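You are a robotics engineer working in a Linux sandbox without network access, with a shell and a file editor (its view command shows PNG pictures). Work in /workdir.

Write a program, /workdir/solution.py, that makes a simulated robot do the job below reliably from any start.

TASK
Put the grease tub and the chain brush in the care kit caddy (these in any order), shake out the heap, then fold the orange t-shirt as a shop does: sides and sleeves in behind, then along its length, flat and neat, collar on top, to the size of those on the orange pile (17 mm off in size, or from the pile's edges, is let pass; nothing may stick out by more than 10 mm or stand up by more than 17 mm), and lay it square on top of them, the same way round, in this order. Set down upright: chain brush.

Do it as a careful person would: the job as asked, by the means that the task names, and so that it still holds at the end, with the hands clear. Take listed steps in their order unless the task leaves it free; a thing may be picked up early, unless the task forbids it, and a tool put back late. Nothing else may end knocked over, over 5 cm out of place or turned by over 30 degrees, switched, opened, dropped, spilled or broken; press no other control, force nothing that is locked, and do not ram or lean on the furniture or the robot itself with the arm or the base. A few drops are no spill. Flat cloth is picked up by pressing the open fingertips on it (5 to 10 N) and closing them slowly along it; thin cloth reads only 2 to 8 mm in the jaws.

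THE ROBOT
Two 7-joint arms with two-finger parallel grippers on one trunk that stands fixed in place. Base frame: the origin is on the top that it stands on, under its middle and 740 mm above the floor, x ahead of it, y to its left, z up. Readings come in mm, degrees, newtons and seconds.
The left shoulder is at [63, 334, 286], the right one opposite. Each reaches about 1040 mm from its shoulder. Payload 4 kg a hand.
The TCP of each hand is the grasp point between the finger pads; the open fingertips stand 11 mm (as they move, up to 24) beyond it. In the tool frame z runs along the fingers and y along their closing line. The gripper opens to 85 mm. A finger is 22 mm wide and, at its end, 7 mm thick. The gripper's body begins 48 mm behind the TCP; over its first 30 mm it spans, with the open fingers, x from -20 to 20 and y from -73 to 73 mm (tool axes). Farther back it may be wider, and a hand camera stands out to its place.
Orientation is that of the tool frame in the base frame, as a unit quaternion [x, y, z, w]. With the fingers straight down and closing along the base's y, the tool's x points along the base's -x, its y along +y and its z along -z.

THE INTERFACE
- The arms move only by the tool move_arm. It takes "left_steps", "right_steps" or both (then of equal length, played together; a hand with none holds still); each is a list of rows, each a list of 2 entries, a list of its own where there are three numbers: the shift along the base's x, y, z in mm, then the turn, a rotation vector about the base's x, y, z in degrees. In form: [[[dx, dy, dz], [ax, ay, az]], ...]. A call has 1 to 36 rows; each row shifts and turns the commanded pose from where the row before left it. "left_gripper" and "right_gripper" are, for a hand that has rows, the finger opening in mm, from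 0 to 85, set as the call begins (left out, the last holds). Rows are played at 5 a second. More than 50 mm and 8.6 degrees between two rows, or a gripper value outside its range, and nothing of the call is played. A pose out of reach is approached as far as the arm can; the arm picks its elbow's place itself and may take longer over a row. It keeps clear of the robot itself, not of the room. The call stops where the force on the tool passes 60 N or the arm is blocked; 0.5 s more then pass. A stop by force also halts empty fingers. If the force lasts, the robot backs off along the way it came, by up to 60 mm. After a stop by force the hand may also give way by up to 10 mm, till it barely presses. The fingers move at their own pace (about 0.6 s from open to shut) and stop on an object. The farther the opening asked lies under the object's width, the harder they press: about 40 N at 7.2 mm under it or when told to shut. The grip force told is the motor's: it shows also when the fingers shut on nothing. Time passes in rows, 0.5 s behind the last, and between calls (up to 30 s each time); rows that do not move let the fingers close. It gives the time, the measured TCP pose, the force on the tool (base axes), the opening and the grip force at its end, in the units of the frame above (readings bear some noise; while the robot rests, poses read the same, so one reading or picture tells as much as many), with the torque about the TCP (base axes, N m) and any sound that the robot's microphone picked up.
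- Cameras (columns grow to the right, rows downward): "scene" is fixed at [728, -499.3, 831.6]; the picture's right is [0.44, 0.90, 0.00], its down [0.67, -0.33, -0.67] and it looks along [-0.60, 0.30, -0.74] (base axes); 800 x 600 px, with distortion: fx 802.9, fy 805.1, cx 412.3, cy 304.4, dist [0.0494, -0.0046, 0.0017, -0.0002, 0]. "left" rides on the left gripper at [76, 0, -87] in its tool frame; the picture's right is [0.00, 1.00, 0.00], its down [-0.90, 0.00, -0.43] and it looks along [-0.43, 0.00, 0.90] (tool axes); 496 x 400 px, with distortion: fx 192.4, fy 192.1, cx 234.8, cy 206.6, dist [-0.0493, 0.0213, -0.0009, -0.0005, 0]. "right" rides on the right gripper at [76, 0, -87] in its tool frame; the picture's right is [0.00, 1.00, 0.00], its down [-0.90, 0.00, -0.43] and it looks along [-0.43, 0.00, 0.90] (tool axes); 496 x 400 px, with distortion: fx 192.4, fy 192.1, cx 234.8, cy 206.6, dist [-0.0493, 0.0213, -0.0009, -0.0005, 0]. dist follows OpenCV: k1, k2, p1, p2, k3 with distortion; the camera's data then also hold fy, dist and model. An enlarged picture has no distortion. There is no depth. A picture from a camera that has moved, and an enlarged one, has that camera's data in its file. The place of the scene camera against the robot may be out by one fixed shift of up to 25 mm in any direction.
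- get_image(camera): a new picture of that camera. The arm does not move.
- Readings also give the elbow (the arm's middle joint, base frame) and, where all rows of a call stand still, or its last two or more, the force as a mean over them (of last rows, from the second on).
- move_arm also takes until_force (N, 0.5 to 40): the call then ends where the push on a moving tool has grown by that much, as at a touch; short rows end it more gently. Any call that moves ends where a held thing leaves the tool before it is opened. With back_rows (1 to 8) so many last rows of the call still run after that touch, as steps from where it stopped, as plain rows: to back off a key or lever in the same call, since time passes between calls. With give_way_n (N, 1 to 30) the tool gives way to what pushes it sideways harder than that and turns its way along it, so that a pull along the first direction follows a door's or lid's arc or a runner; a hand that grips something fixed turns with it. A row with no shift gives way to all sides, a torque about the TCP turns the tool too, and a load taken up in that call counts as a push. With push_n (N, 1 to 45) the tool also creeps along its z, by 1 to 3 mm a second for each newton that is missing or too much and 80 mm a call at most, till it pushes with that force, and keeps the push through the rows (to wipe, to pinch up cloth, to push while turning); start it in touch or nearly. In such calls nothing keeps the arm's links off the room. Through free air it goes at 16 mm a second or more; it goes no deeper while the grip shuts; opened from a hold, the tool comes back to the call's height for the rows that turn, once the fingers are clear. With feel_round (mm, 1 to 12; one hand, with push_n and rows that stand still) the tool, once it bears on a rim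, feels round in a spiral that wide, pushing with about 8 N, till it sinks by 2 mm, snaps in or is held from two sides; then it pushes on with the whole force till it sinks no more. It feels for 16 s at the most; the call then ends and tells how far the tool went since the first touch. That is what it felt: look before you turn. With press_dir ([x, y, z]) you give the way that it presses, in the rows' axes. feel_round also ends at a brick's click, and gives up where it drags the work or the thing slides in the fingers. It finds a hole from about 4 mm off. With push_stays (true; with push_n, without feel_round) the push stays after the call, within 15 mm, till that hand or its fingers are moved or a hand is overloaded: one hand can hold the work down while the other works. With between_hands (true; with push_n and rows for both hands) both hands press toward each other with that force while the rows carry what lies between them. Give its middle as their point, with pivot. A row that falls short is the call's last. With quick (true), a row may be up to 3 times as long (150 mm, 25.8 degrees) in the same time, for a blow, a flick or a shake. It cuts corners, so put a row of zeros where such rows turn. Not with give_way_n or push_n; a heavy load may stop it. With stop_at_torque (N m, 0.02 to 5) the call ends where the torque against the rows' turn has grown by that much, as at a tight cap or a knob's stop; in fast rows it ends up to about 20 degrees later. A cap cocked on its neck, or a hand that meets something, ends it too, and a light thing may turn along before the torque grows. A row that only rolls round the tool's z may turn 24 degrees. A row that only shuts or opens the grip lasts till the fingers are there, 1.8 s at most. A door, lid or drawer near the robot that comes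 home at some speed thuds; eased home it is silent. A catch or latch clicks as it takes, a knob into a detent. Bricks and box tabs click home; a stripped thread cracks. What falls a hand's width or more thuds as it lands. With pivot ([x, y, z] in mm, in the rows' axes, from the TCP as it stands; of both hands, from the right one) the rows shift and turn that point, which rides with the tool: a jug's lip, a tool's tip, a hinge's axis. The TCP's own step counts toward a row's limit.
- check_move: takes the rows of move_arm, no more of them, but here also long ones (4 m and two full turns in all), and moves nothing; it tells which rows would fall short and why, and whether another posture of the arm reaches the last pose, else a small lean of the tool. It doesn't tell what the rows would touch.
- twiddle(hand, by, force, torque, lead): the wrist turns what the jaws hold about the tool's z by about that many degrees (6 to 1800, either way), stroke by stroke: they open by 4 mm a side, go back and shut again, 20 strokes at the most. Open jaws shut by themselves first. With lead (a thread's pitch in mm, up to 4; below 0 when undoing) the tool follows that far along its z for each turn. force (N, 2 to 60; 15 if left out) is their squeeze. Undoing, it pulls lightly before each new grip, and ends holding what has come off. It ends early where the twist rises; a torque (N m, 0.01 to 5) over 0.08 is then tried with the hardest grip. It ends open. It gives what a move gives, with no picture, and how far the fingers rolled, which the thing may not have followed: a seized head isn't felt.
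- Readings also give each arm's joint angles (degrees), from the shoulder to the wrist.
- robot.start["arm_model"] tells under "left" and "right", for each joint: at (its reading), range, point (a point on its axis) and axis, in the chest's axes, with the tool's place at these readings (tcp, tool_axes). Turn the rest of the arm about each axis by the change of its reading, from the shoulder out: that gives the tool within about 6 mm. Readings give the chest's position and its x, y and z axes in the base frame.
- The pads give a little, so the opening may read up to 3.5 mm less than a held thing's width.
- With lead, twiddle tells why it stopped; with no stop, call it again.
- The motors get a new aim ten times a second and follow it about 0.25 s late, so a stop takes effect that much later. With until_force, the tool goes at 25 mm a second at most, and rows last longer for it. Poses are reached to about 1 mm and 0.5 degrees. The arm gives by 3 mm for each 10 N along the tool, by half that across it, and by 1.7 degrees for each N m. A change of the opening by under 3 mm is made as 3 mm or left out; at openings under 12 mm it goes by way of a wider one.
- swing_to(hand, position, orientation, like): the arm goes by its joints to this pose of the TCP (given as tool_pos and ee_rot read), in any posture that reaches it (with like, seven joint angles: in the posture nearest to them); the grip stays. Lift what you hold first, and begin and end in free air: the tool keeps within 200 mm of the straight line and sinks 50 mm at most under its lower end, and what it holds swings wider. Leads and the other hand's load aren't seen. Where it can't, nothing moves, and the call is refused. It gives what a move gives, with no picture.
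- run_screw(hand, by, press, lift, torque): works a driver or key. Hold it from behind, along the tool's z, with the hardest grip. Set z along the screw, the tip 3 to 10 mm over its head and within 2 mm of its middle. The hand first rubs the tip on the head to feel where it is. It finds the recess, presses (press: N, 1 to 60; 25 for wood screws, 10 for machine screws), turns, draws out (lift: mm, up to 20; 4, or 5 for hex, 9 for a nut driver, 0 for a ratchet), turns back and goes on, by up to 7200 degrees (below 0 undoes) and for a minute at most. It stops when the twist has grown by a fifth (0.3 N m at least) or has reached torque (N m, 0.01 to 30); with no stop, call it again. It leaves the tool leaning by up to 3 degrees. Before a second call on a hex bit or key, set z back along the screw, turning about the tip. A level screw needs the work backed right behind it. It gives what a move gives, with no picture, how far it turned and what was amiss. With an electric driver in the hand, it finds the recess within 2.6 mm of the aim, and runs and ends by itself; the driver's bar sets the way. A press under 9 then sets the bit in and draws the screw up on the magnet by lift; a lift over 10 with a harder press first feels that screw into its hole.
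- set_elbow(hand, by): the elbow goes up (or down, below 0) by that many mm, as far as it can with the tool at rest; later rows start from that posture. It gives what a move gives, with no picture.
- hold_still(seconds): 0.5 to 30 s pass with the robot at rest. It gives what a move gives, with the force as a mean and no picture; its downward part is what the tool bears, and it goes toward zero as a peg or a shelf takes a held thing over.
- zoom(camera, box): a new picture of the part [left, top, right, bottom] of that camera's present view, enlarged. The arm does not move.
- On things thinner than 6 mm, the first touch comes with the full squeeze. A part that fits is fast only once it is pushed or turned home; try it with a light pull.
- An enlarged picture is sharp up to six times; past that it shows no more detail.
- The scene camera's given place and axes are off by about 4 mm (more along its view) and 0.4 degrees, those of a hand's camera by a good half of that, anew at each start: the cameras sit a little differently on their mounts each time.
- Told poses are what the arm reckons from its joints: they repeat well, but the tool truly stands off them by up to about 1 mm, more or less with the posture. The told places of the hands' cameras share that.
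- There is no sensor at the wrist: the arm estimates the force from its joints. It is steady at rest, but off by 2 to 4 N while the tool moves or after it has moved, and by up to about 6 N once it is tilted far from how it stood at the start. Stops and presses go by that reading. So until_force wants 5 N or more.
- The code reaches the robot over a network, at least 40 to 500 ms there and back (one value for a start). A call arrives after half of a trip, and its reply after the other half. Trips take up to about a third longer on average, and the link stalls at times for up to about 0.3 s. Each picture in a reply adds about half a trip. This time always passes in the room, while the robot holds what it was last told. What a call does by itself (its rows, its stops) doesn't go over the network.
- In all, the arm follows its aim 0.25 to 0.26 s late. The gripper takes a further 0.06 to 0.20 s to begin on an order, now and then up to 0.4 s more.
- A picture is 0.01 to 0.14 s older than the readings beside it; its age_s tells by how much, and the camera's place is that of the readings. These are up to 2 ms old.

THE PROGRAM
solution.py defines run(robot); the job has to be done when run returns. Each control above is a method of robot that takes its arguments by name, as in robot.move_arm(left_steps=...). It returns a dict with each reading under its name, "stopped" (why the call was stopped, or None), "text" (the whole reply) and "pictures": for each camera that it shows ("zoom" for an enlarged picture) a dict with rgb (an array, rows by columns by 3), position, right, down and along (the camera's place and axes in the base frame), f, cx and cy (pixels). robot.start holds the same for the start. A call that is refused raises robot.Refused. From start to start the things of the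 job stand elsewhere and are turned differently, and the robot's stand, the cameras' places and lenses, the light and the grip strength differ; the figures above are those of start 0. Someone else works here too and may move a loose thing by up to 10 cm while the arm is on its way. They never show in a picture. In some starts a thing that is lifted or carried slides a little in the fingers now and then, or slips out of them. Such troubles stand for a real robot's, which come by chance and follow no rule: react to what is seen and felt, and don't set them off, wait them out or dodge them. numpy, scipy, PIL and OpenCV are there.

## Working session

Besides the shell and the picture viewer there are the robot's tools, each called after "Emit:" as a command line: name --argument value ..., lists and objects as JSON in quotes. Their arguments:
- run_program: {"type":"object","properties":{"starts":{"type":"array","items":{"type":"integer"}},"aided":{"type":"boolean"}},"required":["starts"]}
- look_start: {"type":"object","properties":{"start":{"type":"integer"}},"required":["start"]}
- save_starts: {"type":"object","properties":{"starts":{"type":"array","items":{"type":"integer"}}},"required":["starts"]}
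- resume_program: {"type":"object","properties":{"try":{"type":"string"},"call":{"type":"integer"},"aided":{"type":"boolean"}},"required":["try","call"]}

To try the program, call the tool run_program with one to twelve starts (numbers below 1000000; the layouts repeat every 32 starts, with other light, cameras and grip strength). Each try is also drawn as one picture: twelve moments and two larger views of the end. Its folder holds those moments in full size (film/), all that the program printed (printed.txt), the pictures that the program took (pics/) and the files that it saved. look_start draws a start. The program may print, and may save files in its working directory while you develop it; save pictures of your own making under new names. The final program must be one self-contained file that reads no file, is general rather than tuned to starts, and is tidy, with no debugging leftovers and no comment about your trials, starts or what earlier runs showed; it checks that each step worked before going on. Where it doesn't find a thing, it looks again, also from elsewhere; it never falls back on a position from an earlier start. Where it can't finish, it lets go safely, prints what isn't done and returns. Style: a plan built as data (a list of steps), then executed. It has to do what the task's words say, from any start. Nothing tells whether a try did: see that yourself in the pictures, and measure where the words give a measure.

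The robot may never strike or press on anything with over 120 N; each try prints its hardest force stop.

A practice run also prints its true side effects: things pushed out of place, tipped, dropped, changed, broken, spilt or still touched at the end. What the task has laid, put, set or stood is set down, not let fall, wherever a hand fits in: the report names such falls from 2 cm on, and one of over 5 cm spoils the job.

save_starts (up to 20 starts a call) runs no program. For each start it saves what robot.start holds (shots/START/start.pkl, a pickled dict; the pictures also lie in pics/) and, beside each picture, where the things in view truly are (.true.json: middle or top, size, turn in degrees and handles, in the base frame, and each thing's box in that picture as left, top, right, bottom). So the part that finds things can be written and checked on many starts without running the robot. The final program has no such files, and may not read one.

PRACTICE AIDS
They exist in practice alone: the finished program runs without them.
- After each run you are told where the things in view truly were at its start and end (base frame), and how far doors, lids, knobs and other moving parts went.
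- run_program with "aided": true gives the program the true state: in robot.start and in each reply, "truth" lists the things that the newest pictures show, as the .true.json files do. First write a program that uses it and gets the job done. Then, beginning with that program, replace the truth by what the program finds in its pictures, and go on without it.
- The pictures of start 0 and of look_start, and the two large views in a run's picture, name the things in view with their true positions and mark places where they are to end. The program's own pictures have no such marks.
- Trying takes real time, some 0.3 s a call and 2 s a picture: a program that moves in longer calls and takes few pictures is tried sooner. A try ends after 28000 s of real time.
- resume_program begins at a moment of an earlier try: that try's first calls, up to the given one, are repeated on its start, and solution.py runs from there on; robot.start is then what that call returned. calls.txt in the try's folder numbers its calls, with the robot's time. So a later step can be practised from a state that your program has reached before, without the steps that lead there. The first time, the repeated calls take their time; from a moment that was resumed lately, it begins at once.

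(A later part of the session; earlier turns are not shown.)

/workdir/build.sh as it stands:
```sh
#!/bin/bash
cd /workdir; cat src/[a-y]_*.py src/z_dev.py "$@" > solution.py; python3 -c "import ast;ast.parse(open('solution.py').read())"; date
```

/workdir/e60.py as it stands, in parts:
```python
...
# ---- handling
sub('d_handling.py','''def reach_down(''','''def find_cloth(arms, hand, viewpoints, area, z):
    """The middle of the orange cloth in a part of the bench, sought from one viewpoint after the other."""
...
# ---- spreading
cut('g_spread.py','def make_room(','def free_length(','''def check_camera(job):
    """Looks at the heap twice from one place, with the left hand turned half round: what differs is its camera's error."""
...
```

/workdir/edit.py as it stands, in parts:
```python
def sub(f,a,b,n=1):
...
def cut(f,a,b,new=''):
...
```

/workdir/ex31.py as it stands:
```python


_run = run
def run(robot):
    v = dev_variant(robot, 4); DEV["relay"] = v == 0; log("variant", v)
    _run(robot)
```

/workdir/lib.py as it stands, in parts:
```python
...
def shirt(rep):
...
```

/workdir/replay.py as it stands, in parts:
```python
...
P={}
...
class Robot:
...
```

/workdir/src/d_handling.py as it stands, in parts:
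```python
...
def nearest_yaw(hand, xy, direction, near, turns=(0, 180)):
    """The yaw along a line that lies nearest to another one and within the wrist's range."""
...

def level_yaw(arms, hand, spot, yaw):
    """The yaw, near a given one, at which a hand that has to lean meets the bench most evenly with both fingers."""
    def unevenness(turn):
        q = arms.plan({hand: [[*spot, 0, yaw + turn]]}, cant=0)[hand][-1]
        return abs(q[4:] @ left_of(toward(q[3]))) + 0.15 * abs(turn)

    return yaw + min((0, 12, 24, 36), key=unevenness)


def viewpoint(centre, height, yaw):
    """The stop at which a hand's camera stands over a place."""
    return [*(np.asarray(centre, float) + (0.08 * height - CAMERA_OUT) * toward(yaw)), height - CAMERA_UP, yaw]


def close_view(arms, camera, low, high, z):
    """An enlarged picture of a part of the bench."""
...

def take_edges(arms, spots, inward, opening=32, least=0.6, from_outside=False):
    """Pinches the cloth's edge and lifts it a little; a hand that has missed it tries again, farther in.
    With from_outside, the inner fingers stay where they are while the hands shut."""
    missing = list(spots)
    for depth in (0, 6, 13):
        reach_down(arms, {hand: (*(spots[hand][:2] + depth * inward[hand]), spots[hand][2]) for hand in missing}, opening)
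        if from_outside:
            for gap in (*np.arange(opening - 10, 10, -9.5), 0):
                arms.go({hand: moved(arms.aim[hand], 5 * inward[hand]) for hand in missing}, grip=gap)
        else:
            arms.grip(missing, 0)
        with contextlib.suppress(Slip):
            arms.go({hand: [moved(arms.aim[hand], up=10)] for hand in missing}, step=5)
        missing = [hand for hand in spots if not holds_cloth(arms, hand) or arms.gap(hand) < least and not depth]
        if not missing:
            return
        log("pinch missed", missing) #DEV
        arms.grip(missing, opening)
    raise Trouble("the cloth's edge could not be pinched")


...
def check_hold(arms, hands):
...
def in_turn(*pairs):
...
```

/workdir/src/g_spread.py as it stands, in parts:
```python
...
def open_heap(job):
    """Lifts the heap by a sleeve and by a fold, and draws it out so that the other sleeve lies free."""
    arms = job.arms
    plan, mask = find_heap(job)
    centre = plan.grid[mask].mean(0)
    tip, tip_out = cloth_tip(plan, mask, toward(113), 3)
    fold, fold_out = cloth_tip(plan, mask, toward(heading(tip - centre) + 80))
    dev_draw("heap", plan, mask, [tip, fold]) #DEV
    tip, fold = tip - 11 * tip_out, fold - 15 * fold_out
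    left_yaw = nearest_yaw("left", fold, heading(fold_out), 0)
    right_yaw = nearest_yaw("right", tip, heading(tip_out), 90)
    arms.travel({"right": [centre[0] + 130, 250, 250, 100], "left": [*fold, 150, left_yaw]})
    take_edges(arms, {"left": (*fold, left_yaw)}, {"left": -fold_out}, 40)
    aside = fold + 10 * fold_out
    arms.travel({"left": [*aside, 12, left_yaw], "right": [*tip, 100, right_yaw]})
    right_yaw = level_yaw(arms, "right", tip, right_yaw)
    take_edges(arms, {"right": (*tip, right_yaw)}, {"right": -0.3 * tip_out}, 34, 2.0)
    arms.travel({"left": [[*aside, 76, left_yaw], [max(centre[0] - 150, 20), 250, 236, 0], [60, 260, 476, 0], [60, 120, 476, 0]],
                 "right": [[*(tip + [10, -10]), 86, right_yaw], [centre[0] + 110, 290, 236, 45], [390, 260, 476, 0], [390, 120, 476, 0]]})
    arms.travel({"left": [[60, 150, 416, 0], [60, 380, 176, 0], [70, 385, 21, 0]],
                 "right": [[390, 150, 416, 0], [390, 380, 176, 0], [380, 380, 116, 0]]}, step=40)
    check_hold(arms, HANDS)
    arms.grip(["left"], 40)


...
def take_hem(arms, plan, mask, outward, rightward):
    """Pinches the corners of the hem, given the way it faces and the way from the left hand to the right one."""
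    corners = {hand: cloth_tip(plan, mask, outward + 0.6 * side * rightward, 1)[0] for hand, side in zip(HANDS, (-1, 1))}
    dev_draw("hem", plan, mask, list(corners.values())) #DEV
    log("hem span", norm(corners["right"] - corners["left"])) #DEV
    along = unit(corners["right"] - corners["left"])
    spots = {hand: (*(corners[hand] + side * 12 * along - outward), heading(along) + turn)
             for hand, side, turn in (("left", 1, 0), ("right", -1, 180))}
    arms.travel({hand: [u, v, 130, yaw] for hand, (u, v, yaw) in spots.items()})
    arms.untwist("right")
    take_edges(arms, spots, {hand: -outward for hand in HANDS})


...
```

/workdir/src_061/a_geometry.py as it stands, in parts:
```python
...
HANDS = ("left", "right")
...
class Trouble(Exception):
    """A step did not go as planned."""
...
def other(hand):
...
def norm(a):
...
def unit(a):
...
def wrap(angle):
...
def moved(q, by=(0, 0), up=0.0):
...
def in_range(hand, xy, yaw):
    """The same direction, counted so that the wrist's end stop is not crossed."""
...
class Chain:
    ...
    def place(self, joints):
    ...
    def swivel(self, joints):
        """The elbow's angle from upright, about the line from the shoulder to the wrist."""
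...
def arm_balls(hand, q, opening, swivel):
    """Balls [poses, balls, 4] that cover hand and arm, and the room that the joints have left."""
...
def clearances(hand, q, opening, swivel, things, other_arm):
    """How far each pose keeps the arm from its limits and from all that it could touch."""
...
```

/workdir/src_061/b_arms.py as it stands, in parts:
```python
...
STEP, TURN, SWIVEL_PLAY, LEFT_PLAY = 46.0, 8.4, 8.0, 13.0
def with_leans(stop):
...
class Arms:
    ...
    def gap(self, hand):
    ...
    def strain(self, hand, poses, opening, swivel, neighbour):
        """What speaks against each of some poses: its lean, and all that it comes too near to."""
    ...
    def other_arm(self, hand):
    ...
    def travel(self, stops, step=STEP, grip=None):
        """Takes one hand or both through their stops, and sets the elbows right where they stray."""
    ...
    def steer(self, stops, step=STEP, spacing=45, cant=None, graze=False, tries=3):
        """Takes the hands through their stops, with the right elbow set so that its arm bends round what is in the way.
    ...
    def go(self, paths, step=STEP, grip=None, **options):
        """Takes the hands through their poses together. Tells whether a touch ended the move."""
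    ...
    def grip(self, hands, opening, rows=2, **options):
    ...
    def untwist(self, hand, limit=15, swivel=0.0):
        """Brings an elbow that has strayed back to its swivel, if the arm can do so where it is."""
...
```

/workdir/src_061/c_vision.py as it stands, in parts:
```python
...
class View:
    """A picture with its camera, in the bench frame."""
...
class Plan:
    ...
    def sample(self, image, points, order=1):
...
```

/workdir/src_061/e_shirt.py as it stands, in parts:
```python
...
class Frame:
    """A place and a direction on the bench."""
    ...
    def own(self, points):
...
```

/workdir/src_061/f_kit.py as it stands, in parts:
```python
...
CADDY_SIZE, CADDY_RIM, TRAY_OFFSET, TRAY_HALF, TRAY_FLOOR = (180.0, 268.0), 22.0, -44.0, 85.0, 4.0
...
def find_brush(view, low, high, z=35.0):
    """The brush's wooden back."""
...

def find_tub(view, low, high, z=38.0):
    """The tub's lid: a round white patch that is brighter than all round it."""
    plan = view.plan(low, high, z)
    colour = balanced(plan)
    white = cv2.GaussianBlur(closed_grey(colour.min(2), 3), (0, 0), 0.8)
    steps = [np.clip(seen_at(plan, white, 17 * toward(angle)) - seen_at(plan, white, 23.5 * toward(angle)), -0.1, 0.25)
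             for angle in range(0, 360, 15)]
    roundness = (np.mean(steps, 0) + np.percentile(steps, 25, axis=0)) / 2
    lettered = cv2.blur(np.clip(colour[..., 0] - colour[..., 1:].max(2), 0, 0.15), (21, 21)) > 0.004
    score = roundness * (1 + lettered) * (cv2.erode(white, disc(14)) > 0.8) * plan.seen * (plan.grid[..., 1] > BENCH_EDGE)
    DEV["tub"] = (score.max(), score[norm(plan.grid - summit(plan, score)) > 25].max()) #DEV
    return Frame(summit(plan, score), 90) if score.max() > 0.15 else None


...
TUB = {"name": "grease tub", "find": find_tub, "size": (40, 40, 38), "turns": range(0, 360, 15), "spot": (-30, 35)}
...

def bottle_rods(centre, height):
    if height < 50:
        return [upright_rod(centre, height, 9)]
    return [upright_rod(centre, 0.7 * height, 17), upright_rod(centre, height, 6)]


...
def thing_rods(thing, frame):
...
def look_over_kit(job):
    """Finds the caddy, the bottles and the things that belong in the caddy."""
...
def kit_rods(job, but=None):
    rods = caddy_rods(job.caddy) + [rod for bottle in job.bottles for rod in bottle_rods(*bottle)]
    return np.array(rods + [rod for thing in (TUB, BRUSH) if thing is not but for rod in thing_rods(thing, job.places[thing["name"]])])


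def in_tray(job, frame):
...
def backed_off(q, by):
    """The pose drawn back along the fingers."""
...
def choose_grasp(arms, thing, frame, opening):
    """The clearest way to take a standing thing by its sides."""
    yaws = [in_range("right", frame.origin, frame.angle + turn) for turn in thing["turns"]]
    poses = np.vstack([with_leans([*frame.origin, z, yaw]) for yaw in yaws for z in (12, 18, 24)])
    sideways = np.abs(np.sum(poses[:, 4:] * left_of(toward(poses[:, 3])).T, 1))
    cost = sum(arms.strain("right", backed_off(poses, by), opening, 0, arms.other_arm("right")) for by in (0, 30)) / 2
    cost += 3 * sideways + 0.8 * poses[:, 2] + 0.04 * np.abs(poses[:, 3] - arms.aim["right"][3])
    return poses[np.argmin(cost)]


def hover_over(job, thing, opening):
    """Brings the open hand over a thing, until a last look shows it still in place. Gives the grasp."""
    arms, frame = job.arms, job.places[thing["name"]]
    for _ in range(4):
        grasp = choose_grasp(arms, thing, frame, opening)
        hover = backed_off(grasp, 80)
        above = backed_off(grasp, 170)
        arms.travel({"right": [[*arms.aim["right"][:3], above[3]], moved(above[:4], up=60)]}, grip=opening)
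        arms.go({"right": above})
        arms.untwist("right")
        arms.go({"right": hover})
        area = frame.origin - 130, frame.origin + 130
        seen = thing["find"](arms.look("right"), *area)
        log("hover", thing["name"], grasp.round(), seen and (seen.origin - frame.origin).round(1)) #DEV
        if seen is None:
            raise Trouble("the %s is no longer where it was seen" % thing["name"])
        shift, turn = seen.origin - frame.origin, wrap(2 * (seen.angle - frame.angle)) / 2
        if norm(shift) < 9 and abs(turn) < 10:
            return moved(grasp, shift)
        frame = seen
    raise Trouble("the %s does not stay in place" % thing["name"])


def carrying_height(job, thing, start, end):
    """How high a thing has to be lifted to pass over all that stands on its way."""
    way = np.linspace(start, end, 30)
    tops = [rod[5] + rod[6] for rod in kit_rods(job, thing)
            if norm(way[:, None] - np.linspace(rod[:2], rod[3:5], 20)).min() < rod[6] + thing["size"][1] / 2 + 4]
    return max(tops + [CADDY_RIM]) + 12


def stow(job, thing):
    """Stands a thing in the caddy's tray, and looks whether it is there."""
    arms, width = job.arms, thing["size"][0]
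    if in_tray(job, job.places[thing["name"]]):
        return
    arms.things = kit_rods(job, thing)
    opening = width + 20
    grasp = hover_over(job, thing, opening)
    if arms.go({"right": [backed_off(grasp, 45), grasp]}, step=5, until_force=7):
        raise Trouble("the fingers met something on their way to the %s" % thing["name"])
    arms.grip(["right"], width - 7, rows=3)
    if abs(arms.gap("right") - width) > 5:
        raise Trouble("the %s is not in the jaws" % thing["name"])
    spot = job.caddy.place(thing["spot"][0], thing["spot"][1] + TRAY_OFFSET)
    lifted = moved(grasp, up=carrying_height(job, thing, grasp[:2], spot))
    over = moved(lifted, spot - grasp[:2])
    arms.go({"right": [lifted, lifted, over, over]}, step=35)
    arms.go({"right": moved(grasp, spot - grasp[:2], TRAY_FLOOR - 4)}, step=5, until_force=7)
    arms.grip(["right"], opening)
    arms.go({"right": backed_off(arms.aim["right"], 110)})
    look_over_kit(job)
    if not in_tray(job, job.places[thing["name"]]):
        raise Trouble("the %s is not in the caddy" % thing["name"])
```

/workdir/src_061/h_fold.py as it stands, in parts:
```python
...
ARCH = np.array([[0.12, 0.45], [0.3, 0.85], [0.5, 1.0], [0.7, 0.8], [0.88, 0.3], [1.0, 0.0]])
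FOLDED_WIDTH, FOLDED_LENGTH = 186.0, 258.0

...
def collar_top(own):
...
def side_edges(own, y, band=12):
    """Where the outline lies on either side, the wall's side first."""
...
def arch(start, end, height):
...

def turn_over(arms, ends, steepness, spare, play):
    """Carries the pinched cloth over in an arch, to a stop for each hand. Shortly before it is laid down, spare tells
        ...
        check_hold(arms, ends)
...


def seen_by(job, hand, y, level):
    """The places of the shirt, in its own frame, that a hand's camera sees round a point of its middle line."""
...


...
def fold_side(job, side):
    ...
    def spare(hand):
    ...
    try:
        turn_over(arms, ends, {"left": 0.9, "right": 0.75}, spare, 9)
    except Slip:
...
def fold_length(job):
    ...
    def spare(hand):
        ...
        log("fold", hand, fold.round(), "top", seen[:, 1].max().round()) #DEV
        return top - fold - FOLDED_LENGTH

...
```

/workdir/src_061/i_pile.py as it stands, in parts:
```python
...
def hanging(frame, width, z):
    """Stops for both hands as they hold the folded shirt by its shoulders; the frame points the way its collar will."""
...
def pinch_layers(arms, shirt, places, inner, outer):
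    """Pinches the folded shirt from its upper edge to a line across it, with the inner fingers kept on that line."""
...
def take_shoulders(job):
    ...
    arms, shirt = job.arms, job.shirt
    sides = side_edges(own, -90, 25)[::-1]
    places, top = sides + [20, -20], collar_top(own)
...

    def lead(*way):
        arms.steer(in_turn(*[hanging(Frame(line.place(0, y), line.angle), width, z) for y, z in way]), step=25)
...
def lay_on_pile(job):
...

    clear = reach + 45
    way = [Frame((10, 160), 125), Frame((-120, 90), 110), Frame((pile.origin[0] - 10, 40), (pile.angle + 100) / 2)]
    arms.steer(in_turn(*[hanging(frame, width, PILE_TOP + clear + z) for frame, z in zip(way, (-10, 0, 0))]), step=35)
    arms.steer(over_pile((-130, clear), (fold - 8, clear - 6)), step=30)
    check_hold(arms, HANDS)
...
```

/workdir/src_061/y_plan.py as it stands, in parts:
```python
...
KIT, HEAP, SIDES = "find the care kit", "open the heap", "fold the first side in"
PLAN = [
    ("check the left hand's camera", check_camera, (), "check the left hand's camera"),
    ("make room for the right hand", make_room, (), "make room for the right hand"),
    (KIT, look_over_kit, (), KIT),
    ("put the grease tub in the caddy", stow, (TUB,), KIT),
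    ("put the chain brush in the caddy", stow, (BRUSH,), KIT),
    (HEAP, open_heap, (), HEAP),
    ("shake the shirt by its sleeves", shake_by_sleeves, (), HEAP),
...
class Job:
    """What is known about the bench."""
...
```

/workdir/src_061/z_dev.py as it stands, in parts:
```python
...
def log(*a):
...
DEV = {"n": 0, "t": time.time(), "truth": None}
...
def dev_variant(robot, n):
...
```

```bash
cd /workdir; cat > adv.py <<'E'
import glob,re,sys,numpy as np
from dev import Frame
for run in sys.argv[1:]:
    rows=[]
    for d in sorted(glob.glob('runs/%s_start*'%run)):
        L=open(d+'/log.txt').read()
        if '\nshoulders' not in L: continue
        T=L[L.rindex('== fold the shirt along'):]; T=T[:T.index('\n== ')]
        S=[eval(l.replace('np.float64','')) for l in open(d+'/states.txt')]; st={s['name']:s for s in S}
        nxt=[s for s in S if s['name']=='find the pile'] or [S[[s['name'] for s in S].index('fold the shirt along its length')+1]]
        F=Frame(*nxt[0]['shirt']); g=eval(re.search(r'grips (\[\[.*?\]\])',T)[1]); ends=[]
        for h in 'lr':
            R=[(eval(m[0]),float(m[1])) for m in re.findall(r'#\d+ %s +\d+ r *\d+ t[\d.]+ (\[.*?\]) e[\d.]+ F \[.*?\] gap ([\d.]+)'%h,T)]
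            ends.append(F.own([q for q,gp in R if gp<15][-1][:2])[1])
        first=[float(x) for x in re.findall(r'^fold \w+ (-?[\d.]+)',T,re.M)]
        Ln=float(re.findall(r' L ([\d.]+)',L)[-1]); hem=np.mean([y for x,y in g]); mid=-(np.mean(ends)+hem)/2
        rows.append((mid,Ln,-np.mean(first[:2]),-np.mean(first[-2:])))
        print(d[5:].replace('_start','_'),'mid %.0f L %.0f d %.0f first %.0f last %.0f'%(mid,Ln,mid-Ln,*rows[-1][2:]),end=' | ')
    r=np.array(rows); print('\n',run,'mid-L %.1f sd %.1f; last-L %.1f sd %.1f'%(np.mean(r[:,0]-r[:,1]),np.std(r[:,0]-r[:,1]),np.mean(r[:,3]-r[:,1]),np.std(r[:,3]-r[:,1])))
E
python3 adv.py 057 059 060 061 2>&1 | tail -12; grep -n "steep\|0.85\|goals =" src_057/h_fold.py src_059/h_fold.py src_060/h_fold.py | grep -v "def \|ways" | cut -c1-170
```

```text
numpy/_core/fromnumeric.py:3860: RuntimeWarning: Mean of empty slice.
  return _methods._mean(a, axis=axis, dtype=dtype,
numpy/_core/_methods.py:144: RuntimeWarning: invalid value encountered in scalar divide
  ret = ret.dtype.type(ret / rcount)
057_0 mid 246 L 224 d 22 first nan last nan | 057_13 mid 244 L 234 d 10 first nan last nan | 057_16 mid 244 L 232 d 12 first nan last nan | 057_18 mid 246 L 225 d 21 first nan last nan | 057_2 mid 250 L 237 d 13 first nan last nan | 057_20 mid 248 L 224 d 24 first nan last nan | 057_27 mid 241 L 224 d 17 first nan last nan | 057_3 mid 248 L 238 d 10 first nan last nan | 057_31 mid 244 L 225 d 19 first nan last nan | 057_4 mid 249 L 223 d 26 first nan last nan | 057_9 mid 242 L 232 d 10 first nan last nan | 
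 057 mid-L 16.8 sd 5.7; last-L nan sd nan
059_0 mid 254 L 238 d 16 first 258 last 258 | 059_1 mid 249 L 257 d -8 first 264 last 264 | 059_11 mid 250 L 252 d -2 first 258 last 258 | 059_13 mid 257 L 253 d 4 first 265 last 265 | 059_16 mid 251 L 245 d 6 first 258 last 258 | 059_19 mid 255 L 251 d 4 first 260 last 260 | 059_21 mid 252 L 253 d -1 first 256 last 256 | 059_23 mid 250 L 245 d 5 first 260 last 260 | 059_4 mid 251 L 243 d 8 first 252 last 252 | 059_5 mid 251 L 256 d -5 first 258 last 258 | 059_8 mid 255 L 248 d 7 first 250 last 250 | 
 059 mid-L 3.0 sd 6.4; last-L 8.7 sd 5.4
060_0 mid 247 L 223 d 24 first 256 last 242 | 060_1 mid 230 L 218 d 12 first 274 last 244 | 060_14 mid 234 L 217 d 17 first 268 last 240 | 060_16 mid 243 L 220 d 23 first 255 last 238 | 060_21 mid 231 L 219 d 12 first 264 last 242 | 060_23 mid 241 L 220 d 21 first 256 last 241 | 060_25 mid 227 L 215 d 12 first 270 last 242 | 060_26 mid 246 L 229 d 17 first 254 last 240 | 060_30 mid 231 L 217 d 14 first 266 last 240 | 060_6 mid 240 L 220 d 20 first 262 last 242 | 
 060 mid-L 17.4 sd 4.2; last-L 21.4 sd 4.2
061_65 mid 257 L 249 d 8 first 262 last 260 | 061_67 mid 260 L 246 d 14 first 262 last 260 | 061_72 mid 256 L 237 d 19 first 266 last 258 | 061_76 mid 255 L 242 d 13 first 266 last 258 | 061_82 mid 257 L 244 d 13 first 260 last 256 | 061_83 mid 262 L 242 d 20 first 263 last 260 | 061_85 mid 243 L 229 d 14 first 272 last 254 | 061_87 mid 261 L 240 d 21 first 263 last 258 | 061_93 mid 250 L 232 d 18 first 272 last 258 | 
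 061 mid-L 15.5 sd 4.0; last-L 17.9 sd 5.2
src_057/h_fold.py:6:ARCH = np.array([[0.12, 0.45], [0.3, 0.85], [0.5, 1.0], [0.7, 0.8], [0.88, 0.3], [1.0, 0.0]])
src_059/h_fold.py:6:ARCH = np.array([[0.12, 0.45], [0.3, 0.85], [0.5, 1.0], [0.7, 0.8], [0.88, 0.3], [1.0, 0.0]])
src_060/h_fold.py:6:ARCH = np.array([[0.12, 0.45], [0.3, 0.85], [0.5, 1.0], [0.7, 0.8], [0.88, 0.3], [1.0, 0.0]])
src_060/h_fold.py:170:    goals = {"left": -95, "right": -105}
src_060/h_fold.py:173:                  {hand: DEV["steep"] for hand in HANDS}, spare, 3)
```

```bash
cd /workdir; python3 adv.py 060 061 2>/dev/null | grep -oE "mid [0-9]+ L [0-9]+ d -?[0-9]+ first [0-9]+ last [0-9]+" | awk '{print $2,$4,$8,$10}' | python3 -c "
import sys,numpy as np
r=np.loadtxt(sys.stdin); m,L,f,l=r.T
for n,X in (('mid',[m]),('last',[l]),('mid,first',[m,f]),('mid,last',[m,l]),('all',[m,f,l])):
    A=np.column_stack([*[x-x.mean() for x in X],m*0+1]); c=np.linalg.lstsq(A,L,rcond=None)[0]; print(n,c.round(2),[x.mean().round(1) for x in X],np.std(A@c-L).round(1))
"; grep -n "steep" ex3*.py src_060/z_dev.py | cut -c1-150
```

```text
mid [  0.93 229.42] [np.float64(245.8)] 4.2
last [  1.19 229.42] [np.float64(249.1)] 4.7
mid,first [  0.98   0.35 229.42] [np.float64(245.8), np.float64(263.7)] 3.8
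mid,last [  0.56   0.59 229.42] [np.float64(245.8), np.float64(249.1)] 3.1
all [-8.0000e-02 -7.9000e-01  1.4200e+00  2.2942e+02] [np.float64(245.8), np.float64(263.7), np.float64(249.1)] 2.5
ex30.py:5:    v = dev_variant(robot, 4); DEV["steep"] = (0.85, 1.0)[v % 2]; log("variant", v)
```

```bash
cd /workdir; cat edit.py | head -12; cat > e62.py <<'E'
from edit import *
# heap: the right hand first
cut('d_handling','def level_yaw','def viewpoint','')
sub('d_handling','def take_edges(','''def lean_aside(arms, hand, stop):
    """Leans a hand that holds on, so that the other one can come upright to a stop."""
    poses, neighbour = with_leans(arms.aim[hand]), arm_balls(other(hand), np.array([*stop, 0, 0]), 40, 0)[0][0]
    arms.go({hand: poses[np.argmin(arms.strain(hand, poses, 0, arms.swivel(hand) - SWIVEL_PLAY, neighbour))]})


def take_edges(''')
cut('g_spread','    arms.travel({"right": [centre[0] + 130, 250, 250, 100], "left"','    arms.travel({"left": [[60, 150, 416, 0]','''    arms.travel({"right": [*tip, 100, right_yaw]})
    arms.untwist("right", 6)
    take_edges(arms, {"right": (*tip, right_yaw)}, {"right": 0.4 * tip_out}, 34, 1.3)
    lean_aside(arms, "right", [*fold, 0, left_yaw])
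    arms.travel({"left": [*fold, 150, left_yaw]})
    take_edges(arms, {"left": (*fold, left_yaw)}, {"left": -fold_out}, 40)
    arms.travel({"left": [[*(fold + 10 * fold_out), 76, left_yaw], [max(centre[0] - 150, 20), 250, 236, 0], [60, 260, 476, 0], [60, 120, 476, 0]],
                 "right": [[*(tip + [10, -10]), 86, right_yaw], [centre[0] + 110, 290, 236, 45], [390, 260, 476, 0], [390, 120, 476, 0]]})
''')
sub('g_spread','{hand: -outward for hand in HANDS})','{hand: -outward for hand in HANDS}, least=1.3)')
# length fold: one correction with a low gain
cut('h_fold','def turn_over','def seen_by','''def turn_over(arms, ends, steepness, spare, plays):
    """Carries the pinched cloth over in an arch, to a stop for each hand. Shortly before it is laid down, spare tells for
    each hand how much too far out the crease lies; for each play that this exceeds, the cloth is lifted and carried farther."""
    starts, first = {hand: arms.aim[hand][:4].copy() for hand in ends}, 0
    for play in (*plays, None):
        spans = {hand: end[:2] - starts[hand][:2] for hand, end in ends.items()}
        ways = {hand: arch(starts[hand], end, steepness[hand] * norm(spans[hand]) / 2) for hand, end in ends.items()}
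        arms.travel({hand: way[first:-1] for hand, way in ways.items()}, step=30)
        check_hold(arms, ends)
        excess = {hand: np.clip(spare(hand), 0, 25) for hand in ends if play is not None}
        if not excess or max(excess.values()) < play:
            break
        arms.travel({hand: way[3:1:-1] for hand, way in ways.items()}, step=30)
        ends, first = {hand: moved(end, 2 * excess[hand] * unit(spans[hand])) for hand, end in ends.items()}, 2
    arms.travel({hand: way[-1] for hand, way in ways.items()}, step=30)


''')
sub('h_fold','"right": 0.75}, spare, 9)','"right": 0.75}, spare, (9, 9))')
sub('h_fold','for hand in HANDS}, spare, 3)','for hand in HANDS}, spare, (0,))')
sub('h_fold','return top - fold - FOLDED_LENGTH','return 0.36 * (top - fold - FOLDED_LENGTH)')
sub('h_fold','186.0, 258.0','186.0, 236.0')
# shoulders
cut('i_pile','    sides = side_edges(own, -90, 25)[::-1]','    def lead(','''    rows = np.array([side_edges(own, -50, 6), side_edges(own, -90, 25)])
    places, top = np.array([rows[:, 1].max() + 20, rows[:, 0].min() - 20]), collar_top(own)
    edge = max(own[abs(own[:, 0] - x) < 9, 1].max() for x in places)
    fold = np.mean([own[abs(own[:, 0] - x) < 15, 1].min() for x in places / 2])
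    inner = top - np.clip(85 + 1.6 * (top - fold - 235), 70, 115)
    line = Frame(shirt.place(places.mean(), inner + 40), shirt.angle + 180)
    log("shoulders", rows.round().tolist(), "top", top.round(), "edge", edge.round(), "L", (top - fold).round(), "inner", (inner - top).round()) #DEV
    arms.travel({"left": [*line.place(130, 60), 240, line.angle - 270]})
    arms.travel({"right": [[400, 120, 260, 130], [*line.place(-110, -20), 220, line.angle + 30]]})
    arms.steer(in_turn(hanging(line, np.ptp(places) + 30, 130)))
    pinch_layers(arms, shirt, places, inner, min(edge + 2, inner + 84))
    if min(arms.gap(hand) for hand in HANDS) < 5.3 or DEV.pop("repinch", 0):
        log("layers again", arms.gap("left"), arms.gap("right")) #DEV
        arms.grip(HANDS, 26)
        arms.go({hand: moved(arms.aim[hand], up=45) for hand in HANDS}, step=12)
        places, inner = places + [4, -4], inner - 9
        pinch_layers(arms, shirt, places, inner, min(edge + 2, inner + 84))
    line, width, reach = Frame(shirt.place(places.mean(), inner + 9), line.angle), np.ptp(places), inner - fold + 5

''')
sub('i_pile','clear = reach + 45','clear = reach + 62')
sub('i_pile','zip(way, (-10, 0, 0))','zip(way, (-20, 0, 0))')
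sub('i_pile','(fold - 8, clear - 6)','(fold - 8, clear - 12)')
# kit
sub('f_kit','def find_tub(','''def find_toppled_brush(view, low, high):
    """The brush as it lies on its side; the frame's x runs from its dark bristles to its back."""
    back = find_brush(view, low, high, 12.0)
    if back is None:
        return None
    plan = view.plan(low, high, 18.0)
    x, y = np.meshgrid(np.arange(14, 25), np.arange(-22, 23))
    left, right = (np.median(plan.sample(plan.rgb.max(2), back.place(side * x, y))) for side in (1, -1))
    turned = Frame(back.origin, back.angle + 180 * (left < right))
    return Frame(turned.place(-11, 0), turned.angle)


def find_tub(''')
cut('f_kit','TUB = {','def bottle_rods','''TUB = {"name": "grease tub", "find": find_tub, "size": (40, 40, 38), "turns": range(0, 360, 15), "levels": (12, 18, 24),
       "spot": (-30, 35)}
BRUSH = {"name": "chain brush", "find": find_brush, "size": (20, 60, 36), "turns": (0, 180), "levels": (12, 18, 24),
         "spot": (25, -30)}
TOPPLED_BRUSH = {**BRUSH, "find": find_toppled_brush, "size": (36, 60, 20), "levels": (10,)}


''')
sub('f_kit','for thing in (TUB, BRUSH) if thing is not but for rod in thing_rods(thing, job.places[thing["name"]])])','for thing in (TUB, BRUSH) if thing["name"] != but\n                            for rod in thing_rods(thing, job.places[thing["name"]])])')
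sub('f_kit','kit_rods(job, thing)','kit_rods(job, thing["name"])',0)
sub('f_kit','for z in (12, 18, 24)])','for z in thing["levels"]])')
cut('f_kit','def hover_over','        area = frame.origin - 130','''def approach(arms, grasp, opening):
    """Brings the open right hand to a place straight behind a grasp."""
    above = backed_off(grasp, 170)
    arms.travel({"right": [[*arms.aim["right"][:3], above[3]], moved(above[:4], up=60)]}, grip=opening)
    arms.go({"right": above})
    arms.untwist("right")
    arms.go({"right": backed_off(grasp, 80)})


def hover_over(job, thing):
    """Brings the open hand over a thing, until a last look shows it still in place. Gives the grasp and what was seen."""
    arms, frame, opening = job.arms, job.places[thing["name"]], thing["size"][0] + 20
    for _ in range(4):
        grasp = choose_grasp(arms, thing, frame, opening)
        approach(arms, grasp, opening)
''')
sub('f_kit','return moved(grasp, shift)','return moved(grasp, shift), seen')
s=open('src/f_kit.py').read()
s=s[:s.index('def stow(')]+'''def carry(job, thing, width, grasp, release):
    """Takes a thing with the right hand at one pose, and sets it down at another."""
    arms, opening = job.arms, job.arms.opening["right"]
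    if arms.go({"right": [backed_off(grasp, 45), grasp]}, step=5, until_force=7):
        raise Trouble("the fingers met something on their way to the %s" % thing["name"])
    arms.grip(["right"], width - 7, rows=3)
    if abs(arms.gap("right") - width) > 5:
        raise Trouble("the %s is not in the jaws" % thing["name"])
    height = carrying_height(job, thing, grasp[:2], release[:2])
    lifted, over = moved(grasp, up=height), moved(release, up=height - TRAY_FLOOR)
    arms.go({"right": [lifted, lifted, over, over]}, step=35)
    arms.go({"right": moved(release, up=-4)}, step=5, until_force=7)
    arms.grip(["right"], opening)
    arms.go({"right": backed_off(arms.aim["right"], 110)})


def stow(job, thing):
    """Stands a thing in the caddy's tray, and looks whether it is there."""
    if in_tray(job, job.places[thing["name"]]):
        return
    job.arms.things = kit_rods(job, thing["name"])
    grasp = hover_over(job, thing)[0]
    spot = job.caddy.place(thing["spot"][0], thing["spot"][1] + TRAY_OFFSET)
    carry(job, thing, thing["size"][0], grasp, moved(grasp, spot - grasp[:2], TRAY_FLOOR))
    look_over_kit(job)
    if not in_tray(job, job.places[thing["name"]]):
        raise Trouble("the %s is not in the caddy" % thing["name"])


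def brush_stands(job):
    """Tells from two views how high the brush's back is. Of a toppled brush, the place is noted anew."""
    arms, centre = job.arms, job.places[BRUSH["name"]].origin
    area, views = (centre - 90, centre + 90), []
    for offset in (-25, 75):
        arms.travel({"right": viewpoint(centre + [20, offset], 370, 90)})
        views.append(close_view(arms, "right", *area, 25))
    seen = [find_brush(view, *area, 24.0) for view in views]
    if not all(seen):
        raise Trouble("the chain brush is no longer where it was seen")
    base, shift = views[1].eye[:2] - views[0].eye[:2], seen[1].origin - seen[0].origin
    below = shift @ base / (base @ base) * (views[0].eye[2] - 24)
    log("brush height", round(24 - below, 1), shift.round(1)) #DEV
    if norm(shift) > 10:
        raise Trouble("the chain brush does not stay in place")
    if below > 2:
        job.places[BRUSH["name"]] = find_toppled_brush(views[0], *area) or seen[0]
    return below <= 2


def righting_poses(job):
    """The clearest way to right the brush in the tray: how it should lie, where to take it by its ends with the hand
    tilted one way, and where to set it down with the hand tilted the other way."""
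    arms, ways = job.arms, []
    for x, y in ((25, -30), (0, -35), (30, 0), (0, 0), (-20, -30), (20, 25)):
        for angle in range(0, 360, 15):
            lying = Frame(job.caddy.place(x, y + TRAY_OFFSET), angle)
            for turn in (90, -90):
                yaw = in_range("right", lying.origin, angle + turn)
                ways.append((lying, np.array([*lying.place(4, 0), TRAY_FLOOR + 10, yaw, *(-45 * lying.across)]),
                             np.array([*lying.origin, TRAY_FLOOR + 22, yaw, *(45 * lying.across)])))
    takes, releases = (np.array([way[k] for way in ways]) for k in (1, 2))
    stages = [backed_off(poses, by) for poses in (takes, releases, takes * [1, 1, 1, 1, 0, 0]) for by in (0, 50, 150)]
    cost = sum(arms.strain("right", poses, 76, 0, arms.other_arm("right")) for poses in stages)
    log("righting cost", np.sort(cost)[:3].round() - 135, takes[np.argmin(cost)].round()) #DEV
    return ways[np.argmin(cost)]


def right_brush(job):
    """Stands the brush up if it has toppled: lays it the right way round in the tray, and turns it upright there."""
    arms = job.arms
    arms.things = kit_rods(job, BRUSH["name"])
    if brush_stands(job):
        return
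    lying, take, release = righting_poses(job)
    grasp, seen = hover_over(job, TOPPLED_BRUSH)
    turn = lying.angle - seen.angle
    lean = Frame((0, 0), lying.angle).place(*Frame((0, 0), seen.angle).own(grasp[4:]))
    laid = np.array([*lying.origin, grasp[2] + TRAY_FLOOR, in_range("right", lying.origin, grasp[3] + turn), *lean])
    carry(job, TOPPLED_BRUSH, 36, grasp, laid)
    approach(arms, take, 76)
    carry(job, TOPPLED_BRUSH, 60, take, release)
    look_over_kit(job)
    if not brush_stands(job):
        raise Trouble("the chain brush still lies on its side")
'''
open('src/f_kit.py','w').write(s)
sub('y_plan','''    ("put the chain brush in the caddy", stow, (BRUSH,), KIT),
''','''    ("see that the chain brush stands", right_brush, (), KIT),
    ("put the chain brush in the caddy", stow, (BRUSH,), KIT),
    ("leave the chain brush upright", right_brush, (), KIT),
''')
E
python3 e62.py; ./build.sh ex31.py
```

```text
def sub(f,a,b,n=1):
    s=open('/workdir/src/'+f).read(); assert s.count(a)>=1,(f,a); open('/workdir/src/'+f,'w').write(s.replace(a,b) if n==0 else s.replace(a,b,n))
def cut(f,a,b,new=''):
    s=open('/workdir/src/'+f).read(); i=s.index(a); j=s.index(b,i) if b else len(s); open('/workdir/src/'+f,'w').write(s[:i]+new+s[j:])
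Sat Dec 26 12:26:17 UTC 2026Traceback (most recent call last):
  File "/workdir/e62.py", line 3, in <module>
    cut('d_handling','def level_yaw','def viewpoint','')
    ~~~^^^^^^^^^^^^^^^^^^^^^^^^^^^^^^^^^^^^^^^^^^^^^^^^^
  File "/workdir/edit.py", line 4, in cut
    s=open('/workdir/src/'+f).read(); i=s.index(a); j=s.index(b,i) if b else len(s); open('/workdir/src/'+f,'w').write(s[:i]+new+s[j:])
      ~~~~^^^^^^^^^^^^^^^^^^^
FileNotFoundError: [Errno 2] No such file or directory: '/workdir/src/d_handling'
```

```bash
cd /workdir; python3 - <<'E'
import re
s=open('e62.py').read()
s=re.sub(r"(sub|cut)\('(\w+)'",r"\1('\2.py'",s)
a=s.index('    area, views = (centre - 90'); b=s.index('def righting_poses')
s=s[:a]+'''    area, level, views = (centre - 90, centre + 90), 22.0 + TRAY_FLOOR * in_tray(job, Frame(centre, 0)), []
    for offset in (110, -50):
        arms.travel({"right": viewpoint((max(centre[0], 460), centre[1] + offset), 310, 90)})
        views.append(close_view(arms, "right", *area, level))
    seen = [find_brush(view, *area, level) for view in views]
    if not all(seen) or norm(seen[1].origin - seen[0].origin) > 15:
        raise Trouble("the chain brush is no longer where it was seen")
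    base, shift = views[1].eye[:2] - views[0].eye[:2], seen[1].origin - seen[0].origin
    low = shift @ base / (base @ base) * (views[0].eye[2] - level) > -2.5
    log("brush below", round(shift @ base / (base @ base) * (views[0].eye[2] - level), 1), shift.round(1), find_toppled_brush(views[1], *area) is not None) #DEV
    toppled = low and find_toppled_brush(views[1], *area)
    if toppled:
        job.places[BRUSH["name"]] = toppled
    return not toppled


'''+s[b:]
s=s.replace('''    return Frame(turned.place(-11, 0), turned.angle)''','''    return Frame(turned.place(-11, 0), turned.angle) if min(left, right) < 0.8 * max(left, right) else None''')
s=s.replace('''    turn = lying.angle - seen.angle
    lean = Frame((0, 0), lying.angle).place(*Frame((0, 0), seen.angle).own(grasp[4:]))
    laid = np.array([*lying.origin, grasp[2] + TRAY_FLOOR, in_range("right", lying.origin, grasp[3] + turn), *lean])
''','''    yaw = in_range("right", lying.origin, lying.angle + 180 * (abs(wrap(seen.angle - grasp[3])) > 90))
    laid = np.array([*lying.origin, grasp[2] + TRAY_FLOOR, yaw, *Frame((0, 0), yaw).place(*Frame((0, 0), grasp[3]).own(grasp[4:]))])
''')
open('e62.py','w').write(s)
E
python3 e62.py; cat > ex32.py <<'E'


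def dev_topple(job):
    arms = job.arms; b = job.places[BRUSH["name"]]; side = DEV["topple"]
    yaw = in_range("right", b.origin, b.angle)
    yaw = nearest_yaw("right", b.origin, b.angle, 90)
    start, end = b.place(side * 27, 0), b.place(-side * 12, 0)
    arms.travel({"right": [*start, 110, yaw]}, grip=0)
    z = 30 + TRAY_FLOOR * in_tray(job, b)
    arms.go({"right": [np.array([*start, z, yaw, 0, 0])]}, step=12, until_force=8)
    arms.go({"right": [np.array([*end, z, yaw, 0, 0])]}, step=40)
    arms.go({"right": [np.array([*end, 110, yaw, 0, 0])]})
    look_over_kit(job)


_run = run
def run(robot):
    v = dev_variant(robot, 6); DEV["repinch"] = v % 3 == 0; DEV["topple"] = {1: 1, 4: -1, 5: 1}.get(v, 0); log("variant", v)
    if DEV["topple"]:
        PLAN.insert([s[0] for s in PLAN].index("leave the chain brush upright"), ("topple", dev_topple, (), KIT))
    _run(robot)
E
./build.sh ex32.py; cat replay.py | head -40; cat ex31r.py
```

```text
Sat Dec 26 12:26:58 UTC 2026
"replay.py RUN_start [first step]: runs solution.py on a kinematic stand-in that answers with the recorded pictures of the nearest step"
import sys,os,re,glob,pickle,cv2,numpy as np
r='/workdir/runs/'+sys.argv[1]; os.makedirs('/tmp/rp',exist_ok=True); os.chdir('/tmp/rp'); os.system('rm -f /tmp/rp/*')
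G={}; exec(compile(open('/workdir/solution.py').read(),'solution.py','exec'),G); globals().update({k:v for k,v in G.items() if not k.startswith('__')})
L=open(r+'/log.txt').read(); steps=[(m[0],int(m[1])) for m in re.findall(r'== (.*) call \d+ pic (\d+)',L)]
P={}
for f in sorted(glob.glob(r+'/p*.pkl')):
    d=pickle.load(open(f,'rb')); d['pic']['rgb']=cv2.imdecode(d['pic']['rgb'],1); P[int(f[-7:-4])]=d
ALIAS={"make room at the shirt's shoulders":"lift the folded shirt","check the left hand's camera":"open the heap"}
class Robot:
    class Refused(Exception): pass
    def __init__(s):
        s.start=pickle.load(open('/workdir/shots/%d/start.pkl'%(int(r.split('start')[1])%32),'rb')); s.r=dict(s.start); s.ch={h:Chain(h,s.start['arm_model'][h]) for h in HANDS}
    def step(s): return [l for l in open('log.txt') if l.startswith('==')][-1][3:].split(' call')[0]
    def out(s): return {**{k:v for k,v in s.r.items() if k not in('pictures','truth')},'stopped':None,'text':'time_s','time_s':0}
    def pose(s,h): return pose_from_reading(s.r[h+'_tool_pos'],s.r[h+'_ee_rot'])
    def move_arm(s,**k):
        for h in HANDS:
            for d,a in k.get(h+'_steps',[]):
                assert np.linalg.norm(d)<=(150 if k.get('quick') else 50) and np.linalg.norm(a)<=(25.8 if k.get('quick') else 8.6),(d,a)
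                s.r[h+'_tool_pos']=np.add(s.r[h+'_tool_pos'],d); s.r[h+'_ee_rot']=(Rotation.from_rotvec(a,degrees=True)*Rotation.from_quat(s.r[h+'_ee_rot'])).as_quat()
                j=np.array(s.r[h+'_joint angles'])
                for _ in range(3): j=s.ch[h].nearer(j,s.pose(h))
                s.r[h+'_joint angles']=j
            if h+'_gripper' in k:
                g=k[h+'_gripper']; assert 0<=g<=85,g; s.r[h+'_finger_gap']=g or (7 if 'lift' in s.step() else 3); s.r[h+'_grip_force']=0 if g else 40
        return s.out()
    def swing_to(s,hand,position,orientation,like):
        s.r.update({hand+'_tool_pos':position,hand+'_ee_rot':orientation,hand+'_joint angles':like}); return s.out()
    def set_elbow(s,hand,by):
        ch=s.ch[hand]; q=s.pose(hand); j=np.array(s.r[hand+'_joint angles']); z=ch.place(j)[2][3,2]+by; sw=ch.swivel(j)
        q[3]=in_range(hand,q,q[3]); s.r[hand+'_joint angles']=min((ch.posture(q,a*(np.sign(sw) if hand=='left' else -1)) for a in range(0,70,8)),key=lambda j:abs(ch.place(j)[2][3,2]-z)); return s.out()
    def get_image(s,camera,zoom=False):
        name=s.step(); name=name if name in dict(steps) else ALIAS.get(name,name); i=[n for n,_ in steps].index(name) if name in dict(steps) else None
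        lo,hi=(steps[i][1],(steps[i+1][1] if i+1<len(steps) else 999)) if i is not None else (steps[-1][1]-6,999)
        at=s.pose(camera)[:3] if camera in HANDS else 0
        c=[n for n in P if lo<n<=hi and (n%1==0)] or [lo]
        n=min(c,key=lambda n:np.linalg.norm(P[n]['aim'].get(P[n]['camera'],np.zeros(3))[:3]-at)+300*(P[n]['camera']!=camera)+50*((P[n]['pic'].get('dist') is None or not np.any(P[n]['pic']['dist']))!=zoom))
        return {**s.out(),'pictures':{camera:P[n]['pic'],'zoom':P[n]['pic']}}
    def zoom(s,camera,box): return s.get_image(camera,True)


_run = run
def run(robot):
    DEV["relay"] = 1
    PLAN[:] = [p for p in PLAN if p[1] is not stow]
    _run(robot)
```

```bash
cd /workdir; cat > ex31r.py <<'E'


_run = run
def run(robot):
    DEV["repinch"] = 1
    PLAN[:] = [p for p in PLAN if p[1] not in (stow, right_brush)]
    _run(robot)
E
./build.sh ex31r.py; for r in 061_start67 061_start93; do timeout 280 python3 replay.py $r 2>&1 | tail -3; awk '/== open the heap/{c=1} /== shake the shirt by its sl/{exit} c' /tmp/rp/log.txt | grep -E "^#[0-9]+ [lr] " | sed -E 's/r *[0-9]+ t[0-9.]+//; s/ e[0-9.]+ F [^g]*/ /; s/ q [-0-9 ]*/ /' | sed -n 3,10p; grep -E "TROUBLE|shoulders \[|layers again" /tmp/rp/log.txt; awk '/== lift the folded/{c=1} /== pat/{exit} c' /tmp/rp/log.txt | grep -o "TIGHT.*" | sort | uniq | head -8; done
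```

```text
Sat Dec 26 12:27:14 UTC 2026
Done: the tub and the brush are in the caddy, and the folded shirt lies on the pile.
#21 r  6  [218, 368, 100, 103, 6, 11] gap 40.0  sw-1 
#22 r  5  [218, 368, 2, 103, -3, 13] gap 34.0  sw-6 
#23 r  2  [218, 368, 2, 103, -3, 13] gap 3  sw-6 
#24 r  2  [218, 368, 12, 103, -3, 13] gap 3  sw-6 
#25 r  5  [218, 368, 12, 103, -39, 22] gap 3  sw-47 
#26 l  9  [163, 245, 150, 1, 0, 0] gap 40.0  sw-5 
#27 l  7  [163, 245, -1, 1, 0, 0] gap 40.0  sw-5 
#28 l  2  [163, 245, -1, 1, 0, 0] gap 3  sw-5 
shoulders [[93.0, -87.0], [93.0, -96.0]] top -0.0 edge -8.0 L 246.0 inner -102.0
layers again 7 7
TIGHT {'wall': (0, 2)}
Done: the tub and the brush are in the caddy, and the folded shirt lies on the pile.
#18 r  6  [186, 382, 100, 104, 0, 18] gap 40.0  sw-10 
#20 r  5  [186, 382, 3, 104, -5, 17] gap 34.0  sw-3 
#21 r  2  [186, 382, 3, 104, -5, 17] gap 3  sw-3 
#22 r  2  [186, 382, 13, 104, -5, 17] gap 3  sw-3 
#23 r  4  [186, 382, 13, 104, -32, 19] gap 3  sw-36 
#24 l  9  [131, 259, 150, 0, 0, 0] gap 40.0  sw0 
#25 l  7  [131, 259, 0, 0, 0, 0] gap 40.0  sw0 
#26 l  2  [131, 259, 0, 0, 0, 0] gap 3  sw0 
shoulders [[95.0, -93.0], [95.0, -95.0]] top -0.0 edge -6.0 L 232.0 inner -80.0
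layers again 7 7
TIGHT {'wall': (7, 3)}
```

```bash
cd /workdir; cat > tb.py <<'E'
import sys; sys.argv=['x','061_start83']
src=open('replay.py').read(); exec(src[:src.index('    def zoom')])
open('log.txt','a').write('== find the care kit call\n')
import ast
for d in sorted(glob.glob('/workdir/runs/061_start*')):
    S=[eval(l.replace('np.float64','')) for l in open(d+'/states.txt')]; st=[s for s in S if s['name']=='open the heap'][0]
    job=Job(Robot()); job.caddy=Frame(*st['caddy']); job.bottles=[(np.array(c),h) for c,h in st['bottles']]; job.places={k:Frame(*f) for k,f in st['places'].items()}
    job.arms.aim['left']=np.array([-50,180,306,-60,0,0.]); job.arms.things=kit_rods(job,'chain brush')
    lying,take,rel=righting_poses(job)
    c=[{k:int(v[0]) for k,v in clearances('right',p,76,0,job.arms.things,job.arms.other_arm('right')).items() if v[0]<14} for p in (take,rel)]
    print(d[-2:],job.caddy.origin.round(),job.caddy.own(lying.origin).round(),lying.angle,take.round()[3:],c)
v=View(P[16]['pic']); f=find_toppled_brush(v,np.array([410,-210]),np.array([590,-30])); print(f.origin,f.angle)
E
python3 tb.py
```

```text
64 [499. -69.] [-20. -74.] 180 [-90.   0.  45.] [{'things': 11}, {'joints': 12, 'things': 10}]
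65 [645. -69.] [ -0. -44.] 150 [-120.   22.   39.] [{}, {'things': 11}]
67 [497. -75.] [-20. -74.] 165 [-105.   12.   43.] [{'things': 8}, {'things': 10}]
69 [548. -68.] [-20. -74.] 180 [-90.   0.  45.] [{'things': 11}, {'things': 10}]
72 [598. -69.] [ -0. -79.] 180 [-90.   0.  45.] [{'things': 10}, {}]
76 [546. -72.] [-20. -74.] 180 [-90.   0.  45.] [{'things': 11}, {'things': 10}]
81 [645. -66.] [ -0. -79.] 180 [90.  0. 45.] [{'things': 10}, {'things': 11}]
82 [595. -66.] [ -0. -79.] 180 [-90.   0.  45.] [{'things': 10}, {}]
83 [546. -68.] [-20. -74.] 180 [-90.   0.  45.] [{'things': 11}, {'things': 9}]
85 [549. -68.] [-20. -74.] 180 [-90.   0.  45.] [{'things': 11}, {'things': 10}]
87 [546. -68.] [-20. -74.] 180 [-90.   0.  45.] [{'things': 11}, {'things': 10}]
93 [546. -70.] [-20. -74.] 180 [-90.   0.  45.] [{'things': 11}, {'things': 9}]
[ 496.94613862 -118.36152779] 255.96376037597656
```

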